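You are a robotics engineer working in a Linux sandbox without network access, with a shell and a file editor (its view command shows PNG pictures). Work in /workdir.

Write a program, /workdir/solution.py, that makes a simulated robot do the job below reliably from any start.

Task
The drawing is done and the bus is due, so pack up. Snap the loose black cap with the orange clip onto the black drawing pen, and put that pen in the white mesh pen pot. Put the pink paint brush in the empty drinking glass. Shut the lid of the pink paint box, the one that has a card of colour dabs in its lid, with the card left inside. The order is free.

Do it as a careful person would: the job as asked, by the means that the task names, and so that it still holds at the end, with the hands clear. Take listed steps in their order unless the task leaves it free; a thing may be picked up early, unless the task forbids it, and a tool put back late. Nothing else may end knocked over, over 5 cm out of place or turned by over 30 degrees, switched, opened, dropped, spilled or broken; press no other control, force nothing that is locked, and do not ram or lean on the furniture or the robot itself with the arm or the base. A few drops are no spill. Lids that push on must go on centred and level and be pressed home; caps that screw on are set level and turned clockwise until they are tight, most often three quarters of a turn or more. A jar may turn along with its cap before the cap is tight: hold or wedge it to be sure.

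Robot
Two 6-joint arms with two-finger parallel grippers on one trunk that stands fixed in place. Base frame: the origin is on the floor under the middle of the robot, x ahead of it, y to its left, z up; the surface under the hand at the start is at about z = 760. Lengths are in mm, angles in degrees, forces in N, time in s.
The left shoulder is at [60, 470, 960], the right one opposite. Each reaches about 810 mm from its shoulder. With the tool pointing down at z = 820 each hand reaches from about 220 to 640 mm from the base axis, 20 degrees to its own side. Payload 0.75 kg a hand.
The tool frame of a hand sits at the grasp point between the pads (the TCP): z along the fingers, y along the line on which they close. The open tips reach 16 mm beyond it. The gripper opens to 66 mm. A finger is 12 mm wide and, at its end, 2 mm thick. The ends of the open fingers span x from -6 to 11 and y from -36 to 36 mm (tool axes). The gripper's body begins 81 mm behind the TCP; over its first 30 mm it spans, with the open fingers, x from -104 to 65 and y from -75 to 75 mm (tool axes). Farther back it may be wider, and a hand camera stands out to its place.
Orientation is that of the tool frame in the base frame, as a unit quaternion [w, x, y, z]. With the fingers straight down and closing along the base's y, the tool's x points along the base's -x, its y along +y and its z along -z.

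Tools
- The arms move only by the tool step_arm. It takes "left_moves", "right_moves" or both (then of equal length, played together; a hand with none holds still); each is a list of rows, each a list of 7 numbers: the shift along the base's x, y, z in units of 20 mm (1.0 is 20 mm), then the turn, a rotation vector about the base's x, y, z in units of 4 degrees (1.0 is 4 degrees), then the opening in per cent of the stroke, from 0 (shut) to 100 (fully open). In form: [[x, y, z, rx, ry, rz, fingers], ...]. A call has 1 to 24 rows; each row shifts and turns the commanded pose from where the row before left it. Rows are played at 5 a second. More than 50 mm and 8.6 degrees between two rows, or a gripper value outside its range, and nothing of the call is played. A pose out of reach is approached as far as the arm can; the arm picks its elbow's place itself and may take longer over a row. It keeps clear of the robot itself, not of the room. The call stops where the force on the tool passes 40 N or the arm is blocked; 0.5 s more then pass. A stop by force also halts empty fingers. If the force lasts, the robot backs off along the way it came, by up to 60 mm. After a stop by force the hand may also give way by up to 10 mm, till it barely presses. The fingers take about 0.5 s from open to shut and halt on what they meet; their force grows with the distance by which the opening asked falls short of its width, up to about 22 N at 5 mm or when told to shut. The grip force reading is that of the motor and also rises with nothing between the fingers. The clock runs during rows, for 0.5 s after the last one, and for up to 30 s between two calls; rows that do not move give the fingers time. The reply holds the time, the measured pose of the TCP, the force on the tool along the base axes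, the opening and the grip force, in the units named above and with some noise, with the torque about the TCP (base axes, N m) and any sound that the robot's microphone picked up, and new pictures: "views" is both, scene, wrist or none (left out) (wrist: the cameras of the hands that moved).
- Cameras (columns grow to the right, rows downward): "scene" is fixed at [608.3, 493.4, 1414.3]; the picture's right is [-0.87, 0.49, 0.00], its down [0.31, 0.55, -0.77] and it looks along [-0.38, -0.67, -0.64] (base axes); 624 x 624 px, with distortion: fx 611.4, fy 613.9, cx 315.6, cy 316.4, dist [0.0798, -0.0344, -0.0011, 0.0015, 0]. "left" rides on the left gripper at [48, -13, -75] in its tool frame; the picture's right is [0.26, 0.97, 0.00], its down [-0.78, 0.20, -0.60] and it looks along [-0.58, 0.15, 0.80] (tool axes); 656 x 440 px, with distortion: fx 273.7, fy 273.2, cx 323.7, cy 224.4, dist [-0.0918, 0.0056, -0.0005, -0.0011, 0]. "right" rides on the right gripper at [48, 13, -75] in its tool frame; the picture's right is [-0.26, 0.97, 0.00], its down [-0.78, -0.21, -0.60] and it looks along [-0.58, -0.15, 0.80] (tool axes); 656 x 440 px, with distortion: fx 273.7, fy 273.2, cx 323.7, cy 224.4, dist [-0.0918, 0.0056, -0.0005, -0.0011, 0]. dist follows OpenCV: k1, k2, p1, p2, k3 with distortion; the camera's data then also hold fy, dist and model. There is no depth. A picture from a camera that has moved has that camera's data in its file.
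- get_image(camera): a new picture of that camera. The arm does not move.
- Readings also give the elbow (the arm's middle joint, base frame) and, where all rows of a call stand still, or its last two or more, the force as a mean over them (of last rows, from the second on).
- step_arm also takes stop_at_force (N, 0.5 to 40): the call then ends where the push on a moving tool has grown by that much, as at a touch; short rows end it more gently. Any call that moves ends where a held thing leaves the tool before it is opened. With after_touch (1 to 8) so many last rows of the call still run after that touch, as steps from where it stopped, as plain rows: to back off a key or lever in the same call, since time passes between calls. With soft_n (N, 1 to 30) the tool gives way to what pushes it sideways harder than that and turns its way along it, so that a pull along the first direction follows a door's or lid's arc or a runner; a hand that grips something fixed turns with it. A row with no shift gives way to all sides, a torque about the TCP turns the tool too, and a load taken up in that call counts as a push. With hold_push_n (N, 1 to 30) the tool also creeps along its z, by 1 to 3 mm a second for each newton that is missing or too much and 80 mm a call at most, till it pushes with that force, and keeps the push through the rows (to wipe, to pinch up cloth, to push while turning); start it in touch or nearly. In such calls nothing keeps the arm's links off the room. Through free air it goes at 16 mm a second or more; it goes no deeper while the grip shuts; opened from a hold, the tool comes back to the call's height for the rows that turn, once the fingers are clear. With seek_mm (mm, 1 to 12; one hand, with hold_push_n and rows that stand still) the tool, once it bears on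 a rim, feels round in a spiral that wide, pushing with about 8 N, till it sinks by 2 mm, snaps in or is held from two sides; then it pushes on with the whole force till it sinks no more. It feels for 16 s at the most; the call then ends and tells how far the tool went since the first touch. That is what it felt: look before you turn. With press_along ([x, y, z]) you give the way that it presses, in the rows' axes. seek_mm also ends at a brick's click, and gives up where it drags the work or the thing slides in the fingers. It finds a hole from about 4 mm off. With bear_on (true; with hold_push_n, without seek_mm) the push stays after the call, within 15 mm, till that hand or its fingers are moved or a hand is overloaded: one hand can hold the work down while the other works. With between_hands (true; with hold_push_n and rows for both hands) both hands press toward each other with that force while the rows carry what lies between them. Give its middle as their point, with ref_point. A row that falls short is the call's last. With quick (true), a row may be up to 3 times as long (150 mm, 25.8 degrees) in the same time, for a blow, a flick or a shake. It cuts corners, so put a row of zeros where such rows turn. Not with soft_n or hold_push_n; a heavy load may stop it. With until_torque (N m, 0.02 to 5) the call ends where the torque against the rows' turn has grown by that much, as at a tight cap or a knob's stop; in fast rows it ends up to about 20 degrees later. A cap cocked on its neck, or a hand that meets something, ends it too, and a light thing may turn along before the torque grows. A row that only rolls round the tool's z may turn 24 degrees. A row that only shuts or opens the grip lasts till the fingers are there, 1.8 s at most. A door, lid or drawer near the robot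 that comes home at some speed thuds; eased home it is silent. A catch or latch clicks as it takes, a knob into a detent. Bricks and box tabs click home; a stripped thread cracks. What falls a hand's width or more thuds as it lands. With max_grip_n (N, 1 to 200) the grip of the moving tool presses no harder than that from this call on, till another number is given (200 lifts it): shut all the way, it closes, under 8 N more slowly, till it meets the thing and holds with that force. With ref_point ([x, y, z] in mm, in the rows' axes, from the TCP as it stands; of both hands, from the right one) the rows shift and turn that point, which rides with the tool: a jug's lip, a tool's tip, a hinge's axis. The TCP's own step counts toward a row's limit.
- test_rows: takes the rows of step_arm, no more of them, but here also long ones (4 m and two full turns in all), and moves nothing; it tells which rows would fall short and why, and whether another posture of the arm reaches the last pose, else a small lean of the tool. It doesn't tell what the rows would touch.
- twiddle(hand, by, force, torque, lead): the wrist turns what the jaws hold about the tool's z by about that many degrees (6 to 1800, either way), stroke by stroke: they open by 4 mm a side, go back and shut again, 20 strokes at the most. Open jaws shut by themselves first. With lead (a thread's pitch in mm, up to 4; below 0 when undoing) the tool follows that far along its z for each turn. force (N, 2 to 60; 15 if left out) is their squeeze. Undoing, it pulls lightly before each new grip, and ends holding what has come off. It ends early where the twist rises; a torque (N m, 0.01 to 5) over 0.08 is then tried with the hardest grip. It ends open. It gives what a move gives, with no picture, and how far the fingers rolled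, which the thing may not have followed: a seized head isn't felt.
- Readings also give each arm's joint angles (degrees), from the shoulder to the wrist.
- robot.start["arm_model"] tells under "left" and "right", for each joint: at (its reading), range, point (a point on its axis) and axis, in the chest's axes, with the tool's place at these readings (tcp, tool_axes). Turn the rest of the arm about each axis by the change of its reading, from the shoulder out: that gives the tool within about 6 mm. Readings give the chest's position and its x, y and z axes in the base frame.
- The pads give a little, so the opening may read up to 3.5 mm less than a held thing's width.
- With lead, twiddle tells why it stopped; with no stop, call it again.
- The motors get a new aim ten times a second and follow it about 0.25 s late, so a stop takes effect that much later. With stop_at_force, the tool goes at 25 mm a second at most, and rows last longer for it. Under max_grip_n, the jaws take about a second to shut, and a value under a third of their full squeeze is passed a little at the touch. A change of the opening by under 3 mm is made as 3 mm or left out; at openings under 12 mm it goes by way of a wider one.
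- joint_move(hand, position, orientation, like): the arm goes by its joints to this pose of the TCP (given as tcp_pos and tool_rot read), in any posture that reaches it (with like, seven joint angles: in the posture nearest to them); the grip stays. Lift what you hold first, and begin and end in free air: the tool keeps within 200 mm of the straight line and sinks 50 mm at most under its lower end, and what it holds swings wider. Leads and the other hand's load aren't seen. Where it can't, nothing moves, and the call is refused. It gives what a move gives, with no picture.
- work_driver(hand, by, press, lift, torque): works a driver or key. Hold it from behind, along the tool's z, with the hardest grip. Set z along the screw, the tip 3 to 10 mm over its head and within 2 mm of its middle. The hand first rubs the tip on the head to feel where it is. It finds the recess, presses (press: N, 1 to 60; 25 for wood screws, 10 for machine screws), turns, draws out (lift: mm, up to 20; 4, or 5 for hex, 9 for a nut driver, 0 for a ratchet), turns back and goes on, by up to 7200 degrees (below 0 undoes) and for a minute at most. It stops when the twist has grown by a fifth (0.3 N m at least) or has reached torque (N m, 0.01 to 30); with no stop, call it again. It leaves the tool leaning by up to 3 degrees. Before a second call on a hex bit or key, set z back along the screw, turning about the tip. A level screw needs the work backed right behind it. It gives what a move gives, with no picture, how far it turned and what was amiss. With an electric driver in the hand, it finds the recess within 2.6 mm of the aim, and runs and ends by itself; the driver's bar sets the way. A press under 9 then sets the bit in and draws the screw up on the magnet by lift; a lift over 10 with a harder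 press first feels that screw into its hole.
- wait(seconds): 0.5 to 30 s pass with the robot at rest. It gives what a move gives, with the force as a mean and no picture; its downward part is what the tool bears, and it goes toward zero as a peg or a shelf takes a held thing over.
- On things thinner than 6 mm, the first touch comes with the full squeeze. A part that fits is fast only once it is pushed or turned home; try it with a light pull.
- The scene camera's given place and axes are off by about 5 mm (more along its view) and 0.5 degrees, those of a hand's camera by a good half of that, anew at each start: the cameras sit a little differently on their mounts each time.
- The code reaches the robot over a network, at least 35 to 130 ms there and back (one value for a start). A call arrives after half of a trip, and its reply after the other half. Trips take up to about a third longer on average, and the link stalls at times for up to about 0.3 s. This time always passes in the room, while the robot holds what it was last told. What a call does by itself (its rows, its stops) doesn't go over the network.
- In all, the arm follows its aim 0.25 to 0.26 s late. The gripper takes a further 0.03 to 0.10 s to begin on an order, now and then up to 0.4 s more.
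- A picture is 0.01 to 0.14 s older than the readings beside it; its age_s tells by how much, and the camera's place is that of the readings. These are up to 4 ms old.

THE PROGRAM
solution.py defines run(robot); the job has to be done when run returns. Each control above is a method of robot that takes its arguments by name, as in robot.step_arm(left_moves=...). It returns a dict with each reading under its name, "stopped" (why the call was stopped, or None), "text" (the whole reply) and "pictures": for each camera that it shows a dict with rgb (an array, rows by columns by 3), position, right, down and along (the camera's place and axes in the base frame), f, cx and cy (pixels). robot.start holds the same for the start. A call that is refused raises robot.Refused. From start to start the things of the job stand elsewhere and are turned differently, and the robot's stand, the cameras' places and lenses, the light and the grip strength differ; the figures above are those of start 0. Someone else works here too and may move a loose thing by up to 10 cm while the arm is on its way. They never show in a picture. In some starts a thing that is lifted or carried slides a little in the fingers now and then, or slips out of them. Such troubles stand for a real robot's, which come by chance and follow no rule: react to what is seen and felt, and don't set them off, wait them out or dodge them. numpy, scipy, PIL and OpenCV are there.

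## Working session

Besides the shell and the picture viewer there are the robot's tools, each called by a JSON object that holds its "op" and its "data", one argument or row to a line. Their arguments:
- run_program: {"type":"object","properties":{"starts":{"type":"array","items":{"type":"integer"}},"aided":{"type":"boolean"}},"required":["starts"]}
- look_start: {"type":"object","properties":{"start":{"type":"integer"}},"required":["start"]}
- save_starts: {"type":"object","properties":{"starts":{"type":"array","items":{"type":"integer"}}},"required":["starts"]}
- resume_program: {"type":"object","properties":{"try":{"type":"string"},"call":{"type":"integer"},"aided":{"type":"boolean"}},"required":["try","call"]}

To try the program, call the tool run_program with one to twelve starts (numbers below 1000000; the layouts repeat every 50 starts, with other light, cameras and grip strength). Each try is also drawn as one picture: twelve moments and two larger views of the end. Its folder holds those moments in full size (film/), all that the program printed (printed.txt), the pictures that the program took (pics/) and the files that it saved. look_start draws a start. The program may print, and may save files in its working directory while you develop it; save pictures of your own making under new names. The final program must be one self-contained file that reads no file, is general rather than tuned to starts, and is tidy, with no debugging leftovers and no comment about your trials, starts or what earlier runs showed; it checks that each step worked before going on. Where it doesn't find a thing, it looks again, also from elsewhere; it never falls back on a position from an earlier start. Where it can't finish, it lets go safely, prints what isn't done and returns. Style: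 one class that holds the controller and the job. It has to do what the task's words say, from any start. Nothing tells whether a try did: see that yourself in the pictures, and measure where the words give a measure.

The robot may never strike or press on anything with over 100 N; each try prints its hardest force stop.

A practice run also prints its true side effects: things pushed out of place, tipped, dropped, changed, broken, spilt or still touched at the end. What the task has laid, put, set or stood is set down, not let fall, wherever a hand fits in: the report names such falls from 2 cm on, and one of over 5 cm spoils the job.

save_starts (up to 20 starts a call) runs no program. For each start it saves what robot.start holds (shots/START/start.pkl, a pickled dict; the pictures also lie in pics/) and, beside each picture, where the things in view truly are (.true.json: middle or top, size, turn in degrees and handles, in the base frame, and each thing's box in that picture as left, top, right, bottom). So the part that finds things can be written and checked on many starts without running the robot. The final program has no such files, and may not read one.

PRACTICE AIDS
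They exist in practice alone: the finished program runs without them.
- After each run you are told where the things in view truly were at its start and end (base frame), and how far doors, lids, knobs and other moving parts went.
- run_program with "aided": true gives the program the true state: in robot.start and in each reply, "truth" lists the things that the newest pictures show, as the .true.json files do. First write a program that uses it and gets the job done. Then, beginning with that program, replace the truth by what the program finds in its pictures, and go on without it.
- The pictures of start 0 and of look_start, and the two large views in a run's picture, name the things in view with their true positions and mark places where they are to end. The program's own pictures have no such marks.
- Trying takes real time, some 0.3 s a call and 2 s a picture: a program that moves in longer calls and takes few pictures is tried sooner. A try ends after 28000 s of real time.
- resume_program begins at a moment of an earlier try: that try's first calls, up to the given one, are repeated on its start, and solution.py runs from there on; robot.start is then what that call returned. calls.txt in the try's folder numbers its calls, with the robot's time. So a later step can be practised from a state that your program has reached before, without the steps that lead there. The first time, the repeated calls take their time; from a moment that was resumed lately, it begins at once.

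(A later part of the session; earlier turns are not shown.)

```bash
cd /workdir/dev; cat parts/60_hand.py
```

```text
    # ------------------------------------------------------- taking and giving

    @staticmethod
    def grasp_load(name, grasps, choice, along, slant):
        """A slim thing in tool axes, at the best place of the pads. Three numbers
        from 0 to 1 choose one of the grasps and the values within its ranges."""
        alongs, slants = grasps[min(int(choice * len(grasps)), len(grasps) - 1)]
        axes = turn(Y, -np.interp(slant, [0, 1], slants))
        return Record(name=name, end=PAD - np.interp(along, [0, 1], alongs) * axes[:, 2], axes=axes)

    @staticmethod
    def off_the_table(tcp, axes):
        """The nearest place, without a shift towards a pad, at which the open fingers do not reach into the table."""
        corners = np.array([[PAD[0] + x, y * PICK_OPENING / 2, TIP] for x in (-6, 6) for y in (-1, 1)])
        upward = Z - axes[:, 1] * axes[2, 1]
        return tcp + upward / upward[2] * max(0, TABLE - (tcp + corners @ axes.T)[:, 2].min())

    def holder_of(self, name):
        return next((hand for hand, arm in self.arm.items() if arm.load and arm.load.name == name), None)

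    def plan_pick(self, hand, rod, grasps):
        """How a hand can take a slim thing off the table; None if it cannot. The pads keep off the cap's clip."""
        axis = rod.axes[:, 2]
        standing = axis[2] > 0.7
        square = rod.axes[:, 1] if standing else np.cross(Z, axis)

        def rate(choice, along, slant, roll, flip):
            load = self.grasp_load(rod.name, grasps, choice, along, slant)
            tcp, axes = self.carrying(load, rod.end, axis, turn(axis, roll + 180 * (flip > 0)) @ square)
            if axes[2, 2] > -0.5:
                return None
            tcp = self.off_the_table(tcp, axes)
            poses = [(tcp - RETREAT * axes[:, 2], axes), (tcp, axes)]
            plan = self.ease(hand, poses, PICK_OPENING, [rod.name, "table", "arm", "load"])
            if plan:
                plan.score -= abs(roll) / 2 + 5 * abs(slant - 0.5)
            return plan

        for roll in (18, 90) if standing else (18,):
            plan = self.best_of(rate, [0, 0, 0, -roll, -1], [1, 1, 1, roll, 1], 900)
            if plan:
                return plan
        return None

    def pick(self, rod, plan):
        """Takes a slim thing off the table, after a last look at it."""
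        hand, (above, (tcp, axes)) = plan.hand, plan.poses
        rod.sure = False
        self.make_way(self.other(hand), tcp)
        if not self.ease(hand, plan.poses, PICK_OPENING, [rod.name, "table"]):
            raise Trouble("the way to the %s is blocked" % rod.name)
        self.grip(hand, PICK_OPENING)
        self.travel(hand, plan.postures[0], 1.5)
        if self.rod_moved(rod, self.look(hand)):
            raise Trouble("the %s is no longer where it was" % rod.name)
        if rod.axes[2, 2] > 0.7:
            self.glide(hand, tcp, axes, step=5, tolerance=1)
        else:
            narrow = 2 * RODS[rod.name].radius + 5
            rise = (PICK_OPENING - narrow) / 2 * abs(axes[2, 1])  # of the lower finger, as it closes that far
            self.glide(hand, tcp - 2.2 * Z, axes, step=5)
            self.grip(hand, narrow)
            self.glide(hand, tcp - (2.2 + rise) * Z, axes)
        taken = self.take_hold(hand, rod)
        if taken:
            self.homes.setdefault(rod.name, self.middle(rod))
            del self.rods[rod.name]
        self.glide(hand, *above)
        if not taken:
            raise Trouble("the %s hand missed the %s" % (hand, rod.name))

    def take_hold(self, hand, rod):
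        """Shuts the fingers on a slim thing, and opens them again if they do not come to its width."""
        fits = -4.5 < self.grip(hand, 0) - 2 * RODS[rod.name].radius < 3
        self.relax(hand)
        if fits:
            self.arm[hand].load, self.arm[hand].passing = self.as_load(rod, *self.pose(hand)), False
        else:
            self.grip(hand, PICK_OPENING)
        return fits

    def let_go(self, hand, passed_on=False):
        """Opens the fingers and draws them back along themselves."""
        self.relax(hand)
        if passed_on:
            self.arm[hand].load = None
        else:
            self.write_off(hand)
        self.grip(hand, PICK_OPENING)
        self.back_off(hand)
        if passed_on:
            with contextlib.suppress(Trouble):
                self.park(hand)

    def back_off(self, hand):
        tcp, axes = self.pose(hand)
        self.glide(hand, tcp - RETREAT * axes[:, 2], step=6)

    def set_down(self, hand):
        """Lays a hand's load on a free spot near to where it was taken from. The cap may stand."""
        load = self.arm[hand].load
        kind, home = RODS[load.name], self.homes[load.name]

        def rate(x, y, yaw, tilt, spin):
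            standing = load.name == "cap" and tilt < 90
            axis = Z if standing else turn(Z, yaw) @ turn(Y, tilt)[:, 2]
            middle = np.array([x, y, TABLE + abs(axis[2]) * kind.length / 2 + kind.radius * (not standing)])
            tcp, axes = self.carrying(load, middle - axis * kind.length / 2, axis,
                                      turn(axis, spin) @ heading(yaw + 90))
            if axes[2, 2] > -0.4:
                return None
            tcp = self.off_the_table(tcp, axes)
            poses = [(tcp + 35 * Z, axes), (tcp, axes), (tcp - RETREAT * axes[:, 2], axes)]
            plan = self.ease(hand, poses, PICK_OPENING, ["table", "arm"], 8)
            if plan:
                above = np.c_[middle + 50 * Z + np.outer([-0.4, 0, 0.4], axis * kind.length), np.zeros(3)]
                plan.score += min(self.room_gap(above, RODS).min(), 90) / 2 - np.linalg.norm(middle - home) / 5
                plan.score -= 30 * abs(axes[2, 1]) + abs(tilt - 90) * (not standing)
            return plan

        plan = self.best_of(rate, [self.lane.front + 20, max(home[1] - 250, self.lane.right + 260), -180, 65, -180],
                            [self.lane.front + 200, home[1] + 250, 180, 115, 180], 4000)
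        if not plan:
            raise Trouble("there is no room to set the %s down" % load.name)
        self.make_way(self.other(hand), plan.poses[1][0])
        self.travel(hand, plan.postures[0], 1.5)
        self.glide(hand, *plan.poses[1], step=4)
        self.let_go(hand)

    def plan_meeting(self, holder, held, second_load, capping):
        """Postures in which both hands have hold of one slim thing, low over the table.

        To cap the pen, the thing is upright and the second hand comes down along
        it, closing across the first so that neither part can swivel away. Else
        the second hand comes along its own fingers, open.
        """
        mover = self.other(holder)
        length = RODS[held.name].length

        def rate(x, y, z, yaw, tilt, spin, twist, *grasp):
            axis = turn(Z, yaw) @ turn(Y, tilt)[:, 2]
            end = np.array([x, y, z + abs(axis[2]) * length / 2]) - axis * length / 2
            closing = turn(axis, spin) @ heading(yaw + 90)
            pose = self.carrying(held, end, axis, closing)
            if self.joint_margin(holder, self.inverse(holder, *pose)) < 6:
                return None
            skew = 0.45 * (abs(twist) - 90) * capping
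            load = second_load(*grasp)
            tcp, axes = self.carrying(load, end, axis,
                                      turn(axis, np.sign(twist) * (90 + skew) if capping else twist) @ closing)
            back = -axis * (CAP_DEPTH + 25) if capping else -axes[:, 2] * RETREAT
            second = self.ease(mover, [(tcp + back, axes), (tcp, axes), (tcp - 0.3 * capping * back, axes)],
                               PICK_OPENING, ["arm"], 15)
            first = second and self.ease(holder, [pose, (pose[0] - RETREAT * pose[1][:, 2], pose[1])],
                                         PICK_OPENING, ["arm"], 15)
            if not first:
                return None
            gap = min(self.sphere_gap(self.spheres(holder, a, 20, False), self.spheres(mover, b, 20, False))
                      for a, b in itertools.product(first.postures, second.postures[:2]))
            if gap < 6:
                return None
            over_box = np.clip(y - self.box.place[1] + 140, 0, 100)
            score = (first.score + second.score + min(gap, 18) - (z - TABLE) / 12 - over_box / 15 - abs(skew) / 8
                     - capping * (180 - tilt) / 2.5 - max(self.lane.front + 50 - x, 0) / 5)
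            return Record(score=score, holder=first, mover=second, load=load)

        low = [self.lane.front - 10, -120, TABLE + 25, -180, 155 if capping else 40, -180, -180, 0, 0, 0]
        high = [self.lane.front + 110, 150, TABLE + 200, 180, 180 if capping else 140, 180, 180, 1, 1, 1]
        return self.best_of(rate, low, high, 9000)

    def hand_over(self, giver, grasps):
        """Passes a load to the other hand, which takes it by one of these grasps."""
        taker, name = self.other(giver), self.arm[giver].load.name
        if self.arm[taker].load:
            self.set_down(taker)
        plan = grasps and self.plan_meeting(giver, self.arm[giver].load,
                                            lambda *grasp: self.grasp_load(name, grasps, *grasp), False)
        if not plan:
            self.set_down(giver)
            raise Trouble("the hands cannot meet to pass the %s on" % name)
        self.park(taker)
        self.travel(giver, plan.holder.postures[0])
        self.inspect(giver, plan.mover.poses[1][0])
        rod = self.held(giver)
        tcp, axes = self.carrying(plan.load, rod.end, rod.axes[:, 2], plan.mover.poses[1][1][:, 1])
        self.grip(taker, PICK_OPENING)
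        self.travel(taker, self.inverse(taker, tcp - RETREAT * axes[:, 2], axes), 1.5)
        self.glide(taker, tcp, axes, step=5, tolerance=1)
        self.relax(taker)
        if not self.take_hold(taker, rod):
            self.back_off(taker)
            raise Trouble("the %s hand missed the %s" % (taker, name))
        self.let_go(giver, passed_on=True)

    def fetch(self, name, grasps):
        """Gets a slim thing into a hand, by one of the grasps given for that hand; tells which hand.

        If need be, it is first taken otherwise, and passed on or laid in the open.
        """
        if not self.holder_of(name):
            rod = self.find_rod(name)
            ways = [(hand, grasps[hand], False) for hand in grasps]
            ways += [(self.other(hand), PASSING_GRASPS.get(name), True) for hand in grasps if grasps[hand]]
            ways += [(hand, ANY_GRASPS[name], True) for hand in HANDS]
            for hand, choice, passing in ways:
                plan = choice and self.plan_pick(hand, rod, choice)
                if plan:
                    break
            else:
                rod.sure = False
                raise Trouble("no hand reaches the %s" % name)
            if self.arm[hand].load:
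                self.set_down(hand)
            self.pick(rod, plan)
            self.arm[hand].passing = passing
        hand = self.holder_of(name)
        if self.arm[hand].passing or hand not in grasps:
            self.hand_over(hand, grasps.get(self.other(hand)))
        return self.holder_of(name)
```

```bash
cd /workdir/dev; cat parts/70_job.py
```

```text
    # --------------------------------------------------------------- the job

    def take_stock(self):
        """Calibrates the arms and finds everything."""
        self.find_box()
        self.calibrate()
        views = self.survey()
        for name in VESSELS:
            vessel = self.locate_vessel(name, views, *self.work_area())
            if vessel.score > 0.22:
                self.vessels[name] = vessel
            else:
                self.find_vessel(name)
        for name in ("brush", "pen", "cap"):
            self.rods[name] = self.locate_rod(name, views, *self.work_area())[0]

    def shut_lid(self):
        """Swings the lid over with shut fingers and presses it home, while the other hand watches the box."""
        hand = min(HANDS, key=lambda hand: np.linalg.norm(self.box.place - self.arm[hand].shoulder))
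        box_axes = turn(Z, self.box.yaw)

        def arc(tilt, lean, along, count):
            axes = box_axes @ turn(X, tilt) @ turn(Y, lean) @ frame(-Z, -X)
            lids = [self.lid_frame(self.box, angle) for angle in np.linspace(self.box.lid + 18, 0, count)]
            return [(hinge + lid @ [12 - LID_LENGTH, along, LID_THICK + 1] - axes @ [PAD[0], 0, TIP], axes)
                    for hinge, lid in lids]

        def rate(tilt, lean, along):
            poses = arc(tilt, lean, along, 5)
            plan = self.ease(hand, [(poses[0][0] + 40 * Z, poses[0][1]), *poses], 0, ["box", "arm"])
            if plan:
                plan.score -= abs(tilt) / 10 + abs(lean) / 5 + abs(along) / 4
            return plan

        plan = self.best_of(rate, [-45, -10, -25], [45, 5, 25], 200)
        plan = plan or self.best_of(rate, [-60, -45, -60], [60, 20, 60], 600)
        if not plan:
            raise Trouble("the lid is out of reach")
        self.park(hand)
        views = self.watch_over(plan, self.box.place + BOX_HEIGHT * Z, 280,
                                lambda sight: sight[2] < -0.5 and sight @ box_axes[:, 0] > 0.1)
        self.check_box(views)
        self.grip(hand, 0)
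        self.travel(hand, plan.postures[0])
        self.check_box([self.look(view.camera) for view in views])
        self.heard = ""
        poses = arc(*plan.values, 50)
        swung = self.glide(hand, *poses[0]) and self.follow(hand, [self.inverse(hand, *pose) for pose in poses[1:]])
        for force in range(4, 36, 4):
            if not swung or "click" in self.heard or not self.press(hand, -force * Z):
                break
        tcp, _ = self.pose(hand)
        self.relax(hand)
        self.glide(hand, tcp + 50 * Z)
        if "click" not in self.heard:
            raise Trouble("the lid did not click shut")
        self.box.lid = 0.0

    def cap_pen(self):
        """Holds the pen nib up in one hand and pushes the cap on with the other."""
        cap_hand = self.holder_of("cap")
        if not cap_hand:
            cap = self.find_rod("cap")
            cap_hand = next((hand for hand in HANDS if self.plan_pick(hand, cap, GRASPS["cap"])), HANDS[0])
        pen_hand = self.fetch("pen", {self.other(cap_hand): GRASPS["pen"]})
        self.fetch("cap", {cap_hand: GRASPS["cap"]})
        pen, cap = self.arm[pen_hand], self.arm[cap_hand]
        plan = self.plan_meeting(pen_hand, self.capped(pen.load), lambda *_: self.capped(cap.load), True)
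        if not plan:
            self.empty_hands()
            raise Trouble("the hands cannot meet to cap the pen")
        self.make_way(cap_hand, plan.holder.poses[0][0])
        self.travel(pen_hand, plan.holder.postures[0])
        self.inspect(pen_hand, self.held(pen_hand).end)
        self.heard = ""
        with contextlib.suppress(Slip):
            self.push_cap_on(cap_hand, plan.mover.poses[1][1][:, 1])
        if self.heard.rfind("snap") <= self.heard.rfind("pop"):
            if cap.load:
                self.set_down(cap_hand)  # it may have been pushed askew in the fingers
            raise Trouble("the cap did not snap on")
        for name in ("cap", "pen"):
            self.homes["capped pen"] = self.homes[name]
            if name in self.rods:
                self.rods["capped pen"] = Record(**vars(self.capped(self.rods.pop(name))), score=0, sure=False)
        for arm in (pen, cap):
            if arm.load:
                arm.load = self.capped(arm.load)
                self.rods.pop("capped pen", None)
        if pen.load and cap.load:
            self.let_go(pen_hand, passed_on=True)

    def push_cap_on(self, hand, closing):
        """Slips the cap over the nib and presses harder and harder till it snaps; else draws it off again."""
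        arm, holder = self.arm[hand], self.other(hand)

        def mouth():
            """Where the cap's mouth is, in the pen's axes."""
            pen = self.held(holder)
            return (self.held(hand).end - pen.end) @ pen.axes

        def pose_at(depth):
            pen = self.held(holder)
            return self.carrying(arm.load, pen.end + depth * pen.axes[:, 2], -pen.axes[:, 2], closing)

        self.travel(hand, self.inverse(hand, *pose_at(-25)))
        self.glide(hand, *pose_at(-7), step=4)
        self.settle(hand, self.inverse(hand, *pose_at(-7)), 0.7, arm.load.end)
        self.glide(hand, *pose_at(6), step=3)
        for force, seek in ((12, 4), (12, 6), (12, 8), (13, 0), (17, 0), (22, 0), (28, 0)):
            if "snap" in self.heard or mouth()[2] > CAP_DEPTH + 8 or np.linalg.norm(mouth()[:2]) > 7:
                break
            if bool(seek) == (mouth()[2] < 17):  # it feels its way until it is past the barrel's shoulder
                self.command(hand, [arm.aim] * (2 if seek else 10), hold_push_n=force,
                             press_along=self.held(holder).axes[:, 2].tolist(), **({"seek_mm": seek} if seek else {}))
        for each in HANDS:
            self.relax(each)
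        if "snap" not in self.heard:
            self.glide(hand, self.pose(hand)[0] - (mouth()[2] + 30) * self.held(holder).axes[:, 2], step=4)

    @staticmethod
    def capped(part):
        """The capped pen that the pen or the cap is to be a part of."""
        length = RODS["cap"].length
        if part.name == "pen":
            return Record(name="capped pen", axes=part.axes, end=part.end - (length - CAP_DEPTH) * part.axes[:, 2])
        return Record(name="capped pen", axes=part.axes * [1, -1, -1], end=part.end + length * part.axes[:, 2])

    def plan_stow(self, hand, load, name, like=None):
        """How a hand can stand a load in a vessel, leaning towards the rim; None if it cannot.

        With an earlier plan, the new one keeps near to that and clear of the other arm.
        """
        vessel, kind, rod = self.vessels[name], VESSELS[name], RODS[load.name]
        first_down = (PAD - load.end) @ load.axes[:, 2] > rod.length / 2
        depth = kind.height - kind.floor
        ignore = [name, "table"] + ["arm"] * (not like) + ["load"] * (load is not self.arm[hand].load)

        def rate(yaw, lean, spin):
            up = turn(Z, yaw) @ turn(Y, lean)[:, 2]
            span = depth * np.tan(np.radians(lean))
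            spare = kind.foot + kind.rim - kind.band - 2 * rod.radius - span
            foot = vessel.place + (kind.floor + 2) * Z - heading(yaw) * (kind.foot - rod.radius - spare / 2)
            closing = turn(up, spin) @ heading(yaw + 90)
            tcp, axes = (self.carrying(load, foot, up, closing) if first_down
                         else self.carrying(load, foot + rod.length * up, -up, closing))
            entry = tcp + vessel.place + (kind.height + 25) * Z - foot
            plan = self.ease(hand, [(entry, axes), (tcp, axes), (tcp - RETREAT * axes[:, 2], axes)],
                             PICK_OPENING, ignore, 8)
            if not plan:
                return None
            spheres = self.spheres(hand, plan.postures[1], PICK_OPENING, loaded=False)
            outside = np.linalg.norm(spheres[:, :2] - vessel.place[:2], axis=1) - kind.rim
            wall = np.hypot(outside, np.maximum(spheres[:, 2] - TABLE - kind.height, 0))
            gap = (wall - kind.band - spheres[:, 3]).min()
            plan.score += min(gap, 12) - abs(lean - 17) / 2
            return plan if gap > 3 and axes[2, 2] < -0.15 else None

        if like:
            return self.best_of(rate, like.values - [8, 3, 8], like.values + [8, 2, 8], 150)
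        return self.best_of(rate, [-180, 6, -180], [180, 22, 180], 1200)

    def stow(self, name, vessel_name):
        """Stands a slim thing in a vessel."""
        views = self.find_vessel(vessel_name)
        if not self.stands_in(name, vessel_name, views):
            hand = self.holder_of(name)
            if hand and not self.plan_stow(hand, self.arm[hand].load, vessel_name):
                self.arm[hand].passing = True
            grasps = {hand: [grasp for grasp in GRASPS[name]
                             if self.plan_stow(hand, self.grasp_load(name, [grasp], 0, 0.5, 0.5), vessel_name)]
                      for hand in HANDS[::-1]}
            views = self.lower_into(self.fetch(name, grasps), vessel_name)
            if not self.stands_in(name, vessel_name, views):
                raise Trouble("the %s is not seen in the %s" % (name, vessel_name))
        self.rods.pop(name, None)

    def stands_in(self, name, vessel_name, views):
        """Whether a slim thing has left a hand over a vessel and views show it inside."""
        return self.stood.get(name) == vessel_name and self.streak_in(vessel_name, views) > 0.33

    def lower_into(self, hand, name):
        """Stands a hand's load in a vessel, while the other hand watches; gives views of the outcome."""
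        arm = self.arm[hand]
        plan = self.plan_stow(hand, arm.load, name)
        if not plan:
            raise Trouble("the %s hand does not reach the %s" % (hand, name))
        rim = self.vessels[name].place + VESSELS[name].height * Z
        self.make_way(hand, rim)
        views = self.watch_over(plan, rim + 20 * Z, 200, lambda sight: -0.85 < sight[2] < -0.4)
        cameras = [view.camera for view in views] + [hand]
        self.travel(hand, plan.postures[0])
        views = [self.look(camera, hand) for camera in cameras]
        if self.vessel_moved(name, views):
            raise Trouble("the %s has been moved" % name)
        self.measure_load(hand, views)
        plan = self.plan_stow(hand, arm.load, name, plan)
        if not plan:
            raise Trouble("the %s has turned in the fingers" % arm.load.name)
        entry, bottom, _ = plan.poses
        self.glide(hand, *entry, tolerance=1.5)
        lowered = self.glide(hand, *bottom, step=5, tolerance=1.5)
        if not lowered or self.vessel_moved(name, [self.look(camera) for camera in cameras]):
            self.glide(hand, *entry, step=5)
            raise Trouble("the %s did not go into the %s" % (arm.load.name, name))
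        self.let_go(hand)
        return [self.look(camera) for camera in cameras]

    def empty_hands(self):
        for hand in HANDS:
            if self.arm[hand].load:
                self.set_down(hand)

    def attempt(self, step, *things):
        """Repeats a step, which starts from however things stand, till it has worked; tells whether it has."""
        for _ in range(8):
            try:
                step(*things)
                return True
            except (Trouble, self.robot.Refused) as trouble:
                print("Trouble:", trouble)
                for arm in self.arm.values():
                    arm.adrift |= not isinstance(trouble, Trouble)
        return False

    def achieve(self, title, step, *things):
        """Does a part of the job, or else says so and puts down what the hands hold; tells which."""
        done = self.attempt(step, *things)
        if not done:
            print("Not done:", title)
            self.attempt(self.empty_hands)
        return done

    def work(self):
        if self.achieve("the whole job", self.take_stock):
            self.achieve("shutting the paint box", self.shut_lid)
            if self.achieve("capping the pen and putting it in the pot", self.cap_pen):
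                self.achieve("putting the pen in the pot", self.stow, "capped pen", "pot")
            self.achieve("putting the brush in the glass", self.stow, "brush", "glass")
        for hand in HANDS:
            self.attempt(self.park, hand)


def run(robot):
    PackUp(robot).work()
```

```bash
cd /workdir/dev; cat parts/30_cam.py parts/40_box.py
```

```text
    # --------------------------------------------------------------- cameras

    def look(self, hand, shown=None):
        """A new picture of a hand's camera, with the camera's place and the picture's features."""
        self.note(self.robot.wait(seconds=0.5))
        self.check_loads()
        picture = self.robot.get_image(camera=hand)["pictures"][hand]
        view = Record(camera=hand, q=self.arm[hand].read, rgb=picture["rgb"].astype(np.float32),
                      focal=np.array([picture["f"], picture["fy"]]),
                      middle=np.array([picture["cx"], picture["cy"]]),
                      dist=np.array(picture["dist"], float))
        view.place, view.axes = self.hand_camera(hand, view.q)
        view.maps = self.features(view.rgb, self.free_sight(view, shown))
        return view

    def hand_camera(self, hand, reading):
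        """Place and axes of a hand's camera at these joint readings."""
        arm = self.arm[hand]
        tcp, axes = self.forward(hand, reading + arm.offset)
        return (tcp + axes @ (arm.lens + arm.lens_axes @ arm.mount[:3]),
                axes @ arm.lens_axes @ rotation(arm.mount[3:]))

    def vantages(self, hand, target, distances, count, accept, busy):
        """Postures, as unlike each other as can be, from which a hand's camera has a free sight of a point.

        They keep out of the way of the postures that the other arm is busy in.
        """
        arm, other = self.arm[hand], self.other(hand)
        outward = bearing(target - arm.shoulder)
        busy = busy or [self.joints(other)]
        blocking = self.spheres(other, busy[0], loaded=False)
        swept = np.vstack([self.spheres(other, q) for q in busy])
        aimed_at = [name for name, vessel in self.vessels.items() if np.linalg.norm((target - vessel.place)[:2]) < 50]
        postures, roomy = [], []
        for _ in range(6000):
            yaw, pitch, roll, spin = self.random.uniform([-45, -15, -40, -110], [45, 75, 40, 110])
            axes = turn(Z, outward + yaw) @ turn(X, roll) @ turn(Y, 180 - pitch) @ turn(Z, spin)
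            aside = [-0.22, self.random.uniform(-0.6, 0.6), 1] if arm.load else [-0.35, -0.13 * arm.side, 1]
            sight = axes @ unit(np.array(aside))
            if not accept(sight):
                continue
            distance = self.random.uniform(*distances)
            q = self.inverse(hand, target - sight * distance - axes @ arm.lens, axes)
            if abs(q[3]) > 130 or self.joint_margin(hand, q) < 10:
                continue
            line = np.c_[target - np.linspace(25, distance - 30, 16)[:, None] * sight, np.zeros(16)]
            opening = None if arm.load else STROKE
            own = self.spheres(hand, q, opening)
            if (self.clearance(hand, q, opening) > 25 and self.sphere_gap(own, swept) > 25
                    and self.sphere_gap(line, own[2 * len(FINGER) + len(BODY):]) > 8
                    and self.sphere_gap(line, blocking) > 3
                    and (not self.rods or self.room_gap(line, [*RODS, *aimed_at]).min() > 1)
                    and (not arm.load or own[0, 0] > self.lane.front - 30)):
                postures.append(q)
                roomy += [q] * bool(self.berth(own) > 5)
                if len(roomy) == 14 * count:
                    break
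        postures = roomy if len(roomy) > 2 * count else postures
        if not postures:
            return []
        scaled = np.array(postures) * [2, 1.5, 1, 1, 1.5, 0.6]
        chosen = [np.abs(postures - self.joints(hand)).max(1).argmin()]
        while len(chosen) < min(count, len(postures)):
            chosen.append(np.linalg.norm(scaled[:, None] - scaled[chosen], axis=2).min(1).argmax())
        return sorted((postures[i] for i in chosen), key=lambda q: abs(q[5] - postures[chosen[0]][5]))

    def look_at(self, hand, target, distances, count, accept, shown=None, busy=None):
        """Pictures of a point from several sides, along lines of sight that are accepted."""
        views = []
        for q in self.vantages(hand, target, distances, count, accept, busy):
            try:
                self.travel(hand, q)
            except Slip:
                raise
            except Trouble:
                continue
            if not self.arm[hand].load and self.arm[hand].opening < STROKE:
                self.grip(hand, STROKE)
            views.append(self.look(hand, shown))
        return views

    def watch_over(self, plan, target, nearest, accept):
        """Posts the idle hand where it can watch a plan being carried out; gives its first picture in a list."""
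        for near in range(nearest, 400, 80):
            views = self.look_at(self.other(plan.hand), target, (near, near + 80), 1, accept, plan.hand, plan.postures)
            if views:
                return views
        self.park(self.other(plan.hand))
        return []

    @staticmethod
    def project(view, points, camera=None):
        """Pixels of points; those behind or far beside the camera go off the picture."""
        place, axes = camera or (view.place, view.axes)
        local = (points - place) @ axes
        depth = local[..., 2]
        x, y = (local[..., i] / np.maximum(depth, 1e-3) for i in (0, 1))
        square = x * x + y * y
        k1, k2, p1, p2, k3 = view.dist
        radial = 1 + square * (k1 + square * (k2 + square * k3))
        bent = np.stack([x * radial + 2 * p1 * x * y + p2 * (square + 2 * x * x),
                         y * radial + p1 * (square + 2 * y * y) + 2 * p2 * x * y], axis=-1)
        return np.where(((depth > 1) & (square < 4.5))[..., None], bent * view.focal + view.middle, -1e4)

    @staticmethod
    def rays(view, pixels):
        matrix = np.array([[view.focal[0], 0, view.middle[0]], [0, view.focal[1], view.middle[1]], [0, 0, 1]])
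        flat = cv2.undistortPointsIter(np.asarray(pixels, float).reshape(-1, 1, 2), matrix, view.dist,
                                       None, None, (cv2.TERM_CRITERIA_COUNT, 20, 0))[:, 0]
        rays = np.c_[flat, np.ones(len(flat))] @ view.axes.T
        return rays / np.linalg.norm(rays, axis=1, keepdims=True)

    def unproject(self, view, pixels, height):
        """The points at this height that the pixels show."""
        rays = self.rays(view, pixels)
        return view.place + rays * (height - view.place[2]) / rays[:, 2:]

    def cover(self, view, mask, points):
        """Clears a mask where a view shows the solid that these points span."""
        pixels = self.project(view, points)
        pixels = pixels[pixels[:, 0] > -5e3]
        if len(pixels):
            cv2.fillConvexPoly(mask, cv2.convexHull(pixels.astype(np.int32)), 0)

    def free_sight(self, view, shown=None):
        """1 where a view is not blocked by the arms or their loads, bar the load of the hand shown."""
        mask = np.ones(view.rgb.shape[:2], np.float32)
        circle = np.exp(2j * np.pi * np.arange(12) / 12)[:, None]
        for hand in HANDS:
            tcp, axes = self.pose(hand)
            half = self.state[hand + "_grip_width"] / 2
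            corners = np.array([[x, half + y, z] for z, low, high, outer in FINGER_OUTLINE
                                for x in (low, high) for y in (-2, outer)])
            edges = np.vstack([np.linspace(a, b, 8) for a, b in itertools.combinations(corners, 2)])
            for side in (-1, 1):
                self.cover(view, mask, tcp + (edges * [1, side, 1]) @ axes.T)
            spheres = self.spheres(hand, self.joints(hand), loaded=False)[2 * len(FINGER):] * (hand != view.camera)
            if self.arm[hand].load and hand != shown:
                spheres = np.vstack([spheres, self.rod_spheres(self.held(hand)) + [0, 0, 0, 3]])
            for sphere in spheres[spheres[:, 3] > 0]:
                across = frame(sphere[:3] - view.place, view.axes[:, 0])
                ring = circle.real * across[:, 0] + circle.imag * across[:, 1]
                self.cover(view, mask, sphere[:3] + 1.2 * sphere[3] * ring)
        return mask

    @staticmethod
    def features(rgb, mask):
        """Maps of what the things are told by, in the order of TONE to SEEN."""
        smooth = blur(rgb, 0.6) + 15
        red, green, blue = np.log(smooth).transpose(2, 0, 1)
        tone = np.log(smooth.mean(2))
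        ground = cv2.morphologyEx(tone, cv2.MORPH_OPEN, np.ones((9, 9), np.uint8))
        glint = (tone - ground - 0.25) / 0.9 * (ground < 4.7) - 2 * abs(red - blue - blur(red - blue, 6))
        orange = np.minimum(red - green, green - blue) / 0.3 - 1
        orange -= 3 * np.maximum(cv2.morphologyEx(orange, cv2.MORPH_OPEN, np.ones((15, 15), np.uint8)) + 0.5, 0)
        pink = np.minimum(red - green, 2 * (blue - green) + 0.4) / 0.4 - 0.7
        black = np.minimum((5.15 - np.maximum(red, blue)) / 0.4, 2 - abs(red - blue) / 0.35)
        return np.dstack([tone, *np.clip([glint, orange, pink, black], 0, 1), mask]).astype(np.float32)

    def sample(self, view, image, points):
        """An image's values where these points lie; zero off the picture."""
        pixels = self.project(view, points).astype(np.float32)
        values = cv2.remap(image, pixels.reshape(len(pixels), -1, 2), None, cv2.INTER_LINEAR)
        return values.reshape(pixels.shape[:-1] + image.shape[2:])

    @staticmethod
    def level_grid(low, high, height, step):
        """Points of a level rectangle: rows run along x, columns along y."""
        x, y = np.meshgrid(np.arange(low[0], high[0], step), np.arange(low[1], high[1], step), indexing="ij")
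        return np.stack([x, y, np.full_like(x, height)], axis=-1)

    # ------------------------------------------- the paint box and calibration

    def pan_template(self, yaw, step):
        """The tray of pans from above, as level_grid would show it, and its mask."""
        reach = 84.0
        local = self.level_grid([-reach] * 2, [reach + step / 2] * 2, 0.0, step / 2)[..., :2]
        local = local @ turn(Z, yaw)[:2, :2] + PANS.mean(0)[:2]
        offset = np.abs(local[:, :, None] - PANS[:, :2]) - [8.5, 7.5]
        nearest = offset.max(-1).argmin(-1)
        outside = offset.max(-1).min(-1)
        image = np.where((outside < 0)[..., None], PAN_COLOURS[nearest], 225)
        return blur(image, 1.2)[::2, ::2], (outside < 6)[::2, ::2].astype(np.float32)

    def pan_candidates(self, view, low, high, yaws):
        """Poses at which a view shows a tray of paint pans, the best first."""
        step = 3.0
        grid = self.level_grid(low, high, TABLE + PANS[0, 2], step / 2)
        image = blur(self.sample(view, view.rgb, grid), 1.2)[::2, ::2]
        grid = grid[::2, ::2]
        image -= blur(image.mean(2), 5)[..., None]
        found = []
        for yaw in yaws:
            template, mask = self.pan_template(yaw, step)
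            template -= (blur(template.mean(2) * mask, 5) / (blur(mask, 5) + 1e-6))[..., None]
            template = (template - template[mask > 0].mean(0)) * mask[..., None]
            energy = cv2.matchTemplate((image ** 2).sum(2), mask, cv2.TM_CCORR) + 300 * mask.sum()
            score = cv2.matchTemplate(image, template, cv2.TM_CCORR) / np.sqrt(energy * (template ** 2).sum())
            for _ in range(2):
                row, column = np.unravel_index(score.argmax(), score.shape)
                middle = grid[row + len(mask) // 2, column + len(mask) // 2]
                found.append(Record(score=score[row, column], yaw=yaw, lid=0.0,
                                    place=middle - turn(Z, yaw) @ PANS.mean(0)))
                score[max(row - 25, 0):row + 25, max(column - 25, 0):column + 25] = -1
        best = []
        for box in sorted(found, key=lambda box: -box.score):
            if box.score > 0.3 and all(np.linalg.norm(box.place - kept.place) > 100 for kept in best):
                best.append(box)
        return best

    def pan_pixels(self, view, box):
        """Which pans a view shows and where, from a rough pose of the box in it."""
        darkest = blur(view.rgb.min(2), 0.6)
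        tray = cv2.morphologyEx(darkest, cv2.MORPH_CLOSE, np.ones((41, 41), np.uint8))
        _, _, stats, centres = cv2.connectedComponentsWithStats(
            (darkest < 0.6 * tray).astype(np.uint8), connectivity=4)
        pans = box.place + PANS @ turn(Z, box.yaw).T
        camera = view.place, view.axes
        for tolerance in (0.45, 0.3, 0.15, 0.08):
            pixels = self.project(view, pans, camera)
            spans = np.stack([self.project(view, pans + turn(Z, box.yaw) @ side, camera) - pixels
                              for side in (17 * X, 15 * Y)], axis=-1)
            area = np.abs(np.linalg.det(spans)) + 1e-6
            apart = np.linalg.norm(pixels[:, None] - centres, axis=2)
            apart[np.abs(np.log(stats[:, 4] / area[:, None])) > 0.4] = np.inf
            good = apart.min(1) < tolerance * np.sqrt(area)
            if good.sum() < 12:
                return None
            seen = centres[apart.argmin(1)[good]]

            def moved(change):
                twist = rotation(change[3:])
                return box.place + twist @ (view.place - box.place) + change[:3], twist @ view.axes

            change = least_squares(lambda change: (self.project(view, pans[good], moved(change)) - seen).ravel(),
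                                   np.zeros(6), loss="soft_l1").x
            camera = moved(change)
        return Record(view=view, pans=PANS[good], pixels=seen, camera=camera)

    def sight_pans(self, view, turned=9):
        """The pans as a view shows them, near where the box was last seen and turned by so much at most."""
        box = self.box
        yaws = box.yaw + np.arange(-turned, turned + 1, 3)
        for rough in self.pan_candidates(view, box.place - 200, box.place + 200, yaws)[:1]:
            return self.pan_pixels(view, rough)
        return None

    def box_pose(self, sighting):
        """The place and the turn of the box whose pans were sighted."""
        sighting.view.place, sighting.view.axes = self.hand_camera(sighting.view.camera, sighting.view.q)
        seen = self.unproject(sighting.view, sighting.pixels, TABLE + PANS[0, 2])
        a, b = (points[:, 0] + 1j * points[:, 1] for points in (sighting.pans, seen))
        yaw = np.angle(np.vdot(a - a.mean(), b - b.mean()), deg=True)
        return seen.mean(0) - turn(Z, yaw) @ sighting.pans.mean(0), yaw

    def check_box(self, views):
        """Notes where views show the open box, and raises if that is not where it was."""
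        for sighting in filter(None, (self.sight_pans(view, 60) for view in views)):
            before = Record(**vars(self.box))
            self.box.place, self.box.yaw = self.box_pose(sighting)
            angle, contrast = self.lid_opening(sighting.view, self.box)
            if contrast > 25 and abs(angle - self.box.lid) > 8:
                self.box.lid = angle
            if (np.linalg.norm(self.box.place - before.place) > 8 or abs(self.box.yaw - before.yaw) > 4
                    or self.box.lid != before.lid):
                raise Trouble("the paint box has been moved")

    def lid_opening(self, view, box, camera=None):
        """The angle at which a view shows the card of dabs in a box's lid, and how clearly."""
        paint = blur(view.rgb.max(2) - view.rgb.min(2) + (255 - view.rgb.min(2)) / 2, 0.7)
        seen = Record(**{**vars(view), **dict(zip(("place", "axes"), camera or ()))})
        best = 0.0, 0.0
        for angle in np.arange(40, 186, 1.5):
            hinge, axes = self.lid_frame(box, angle)
            dabs, between = (self.sample(seen, paint, hinge + (DABS + shift) @ axes.T)
                             for shift in ([0, 0, 0], [10, 8.5, 0]))
            if (seen.place - hinge) @ axes[:, 2] < 0:
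                best = max(best, (np.median((dabs - between) * (between > 0)), angle))
        return best[::-1]

    def find_box(self):
        """Looks from above for a tray of pans with a card of dabs in its lid."""
        for ahead, side, tilt in itertools.product((250, 300), (170, -170, 330, -330), (8, 25)):
            hand = HANDS[side < 0]
            self.park(self.other(hand))
            self.travel(hand, self.inverse(hand, np.array([ahead, side, 1070.0]), turn(Y, -tilt) @ frame(-Z, -X)))
            view = self.look(hand)
            for box in self.pan_candidates(view, [200, side - 400], [800, side + 400], np.arange(-180, 180, 6))[:3]:
                sighting = self.pan_pixels(view, box)
                if sighting:
                    box.lid, contrast = self.lid_opening(view, box, sighting.camera)
                    if contrast > 25:
                        self.box = box
                        return self.mark_lane(self.lane.sighting if self.lane else sighting)
        raise Trouble("the paint box with the card of dabs was not found")

    def mark_lane(self, sighting):
        """The stretch of table, beside the box as first sighted, to which the arms keep when they are low."""
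        (x, y, _), _ = self.box_pose(sighting)
        self.lane = Record(front=x - 60, left=y + 210, right=y - 640, sighting=sighting)

    def fit_calibration(self, sightings):
        """Fits the arms' errors and the box's pose to the pans seen; gives each sighting's miss."""
        spread = np.r_[np.tile([2, 0.7, 0.7, 3, 3, 3, 2, 2, 7, 0.3, 0.3, 0.3, 0.5, 0.5], 2), 100, 100, 20]
        place, yaw = self.box.place, self.box.yaw

        def misses(values):
            for arm, own in zip(self.arm.values(), values[:28].reshape(2, 14)):
                arm.offset, arm.mount, arm.stand = own[:6], own[6:12], rotation([*own[12:], 0])
            self.box.place, self.box.yaw = place + [*values[28:30], 0], yaw + values[30]
            return [self.project(each.view, self.box.place + each.pans @ turn(Z, self.box.yaw).T,
                                 self.hand_camera(each.view.camera, each.view.q)) - each.pixels
                    for each in sightings]

        def residuals(values):
            # A shift of the whole grid in a picture is mostly play in the joints.
            parts = [np.r_[(miss - miss.mean(0)).ravel() / 0.25, miss.mean(0) / 0.4] for miss in misses(values)]
            return np.r_[np.concatenate(parts), values / spread]

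        values = least_squares(residuals, np.zeros(31), x_scale=spread).x
        return np.array([np.sqrt((miss ** 2).sum(1).mean()) for miss in misses(values)])

    def calibrate(self):
        """Finds where the hands and their cameras truly are, with the pans as the target."""
        sightings = []
        for hand in HANDS:
            self.park(self.other(hand))
            axes = turn(Z, self.box.yaw)
            views = self.look_at(hand, self.box.place + axes @ PANS.mean(0), (190, 320), 9,
                                 lambda sight: sight[2] < -0.6 and sight @ axes[:, 0] > -0.15)
            sightings += filter(None, map(self.sight_pans, views))
        while min(sum(each.view.camera == hand for each in sightings) for hand in HANDS) >= 6:
            errors = self.fit_calibration(sightings)
            if errors.max() < 2:
                for each in sightings:
                    each.view.place, each.view.axes = self.hand_camera(each.view.camera, each.view.q)
                self.box.lid = max((self.lid_opening(each.view, self.box) for each in sightings),
                                   key=lambda found: found[1])[0]
                return self.mark_lane(self.lane.sighting)
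            sightings.pop(errors.argmax())
        raise Trouble("too few good views of the paint pans")

    def survey(self):
        """Pictures that cover the table where the hands may work."""
        views = []
        for hand in HANDS[::-1]:
            self.make_way(self.other(hand), self.box.place - 200 * Y)
            for y in np.arange(self.lane.right + 130, self.lane.left - 150, 140):
                for x in self.lane.front + np.array([30, 190]):
                    if (y > 50) == (hand == "left"):
                        views += self.look_at(hand, np.array([x, y, TABLE]), (250, 300), 1,
                                              lambda sight: sight[2] < -0.85)
        if not views:
            raise Trouble("no hand gets a view of the table")
        return views
```

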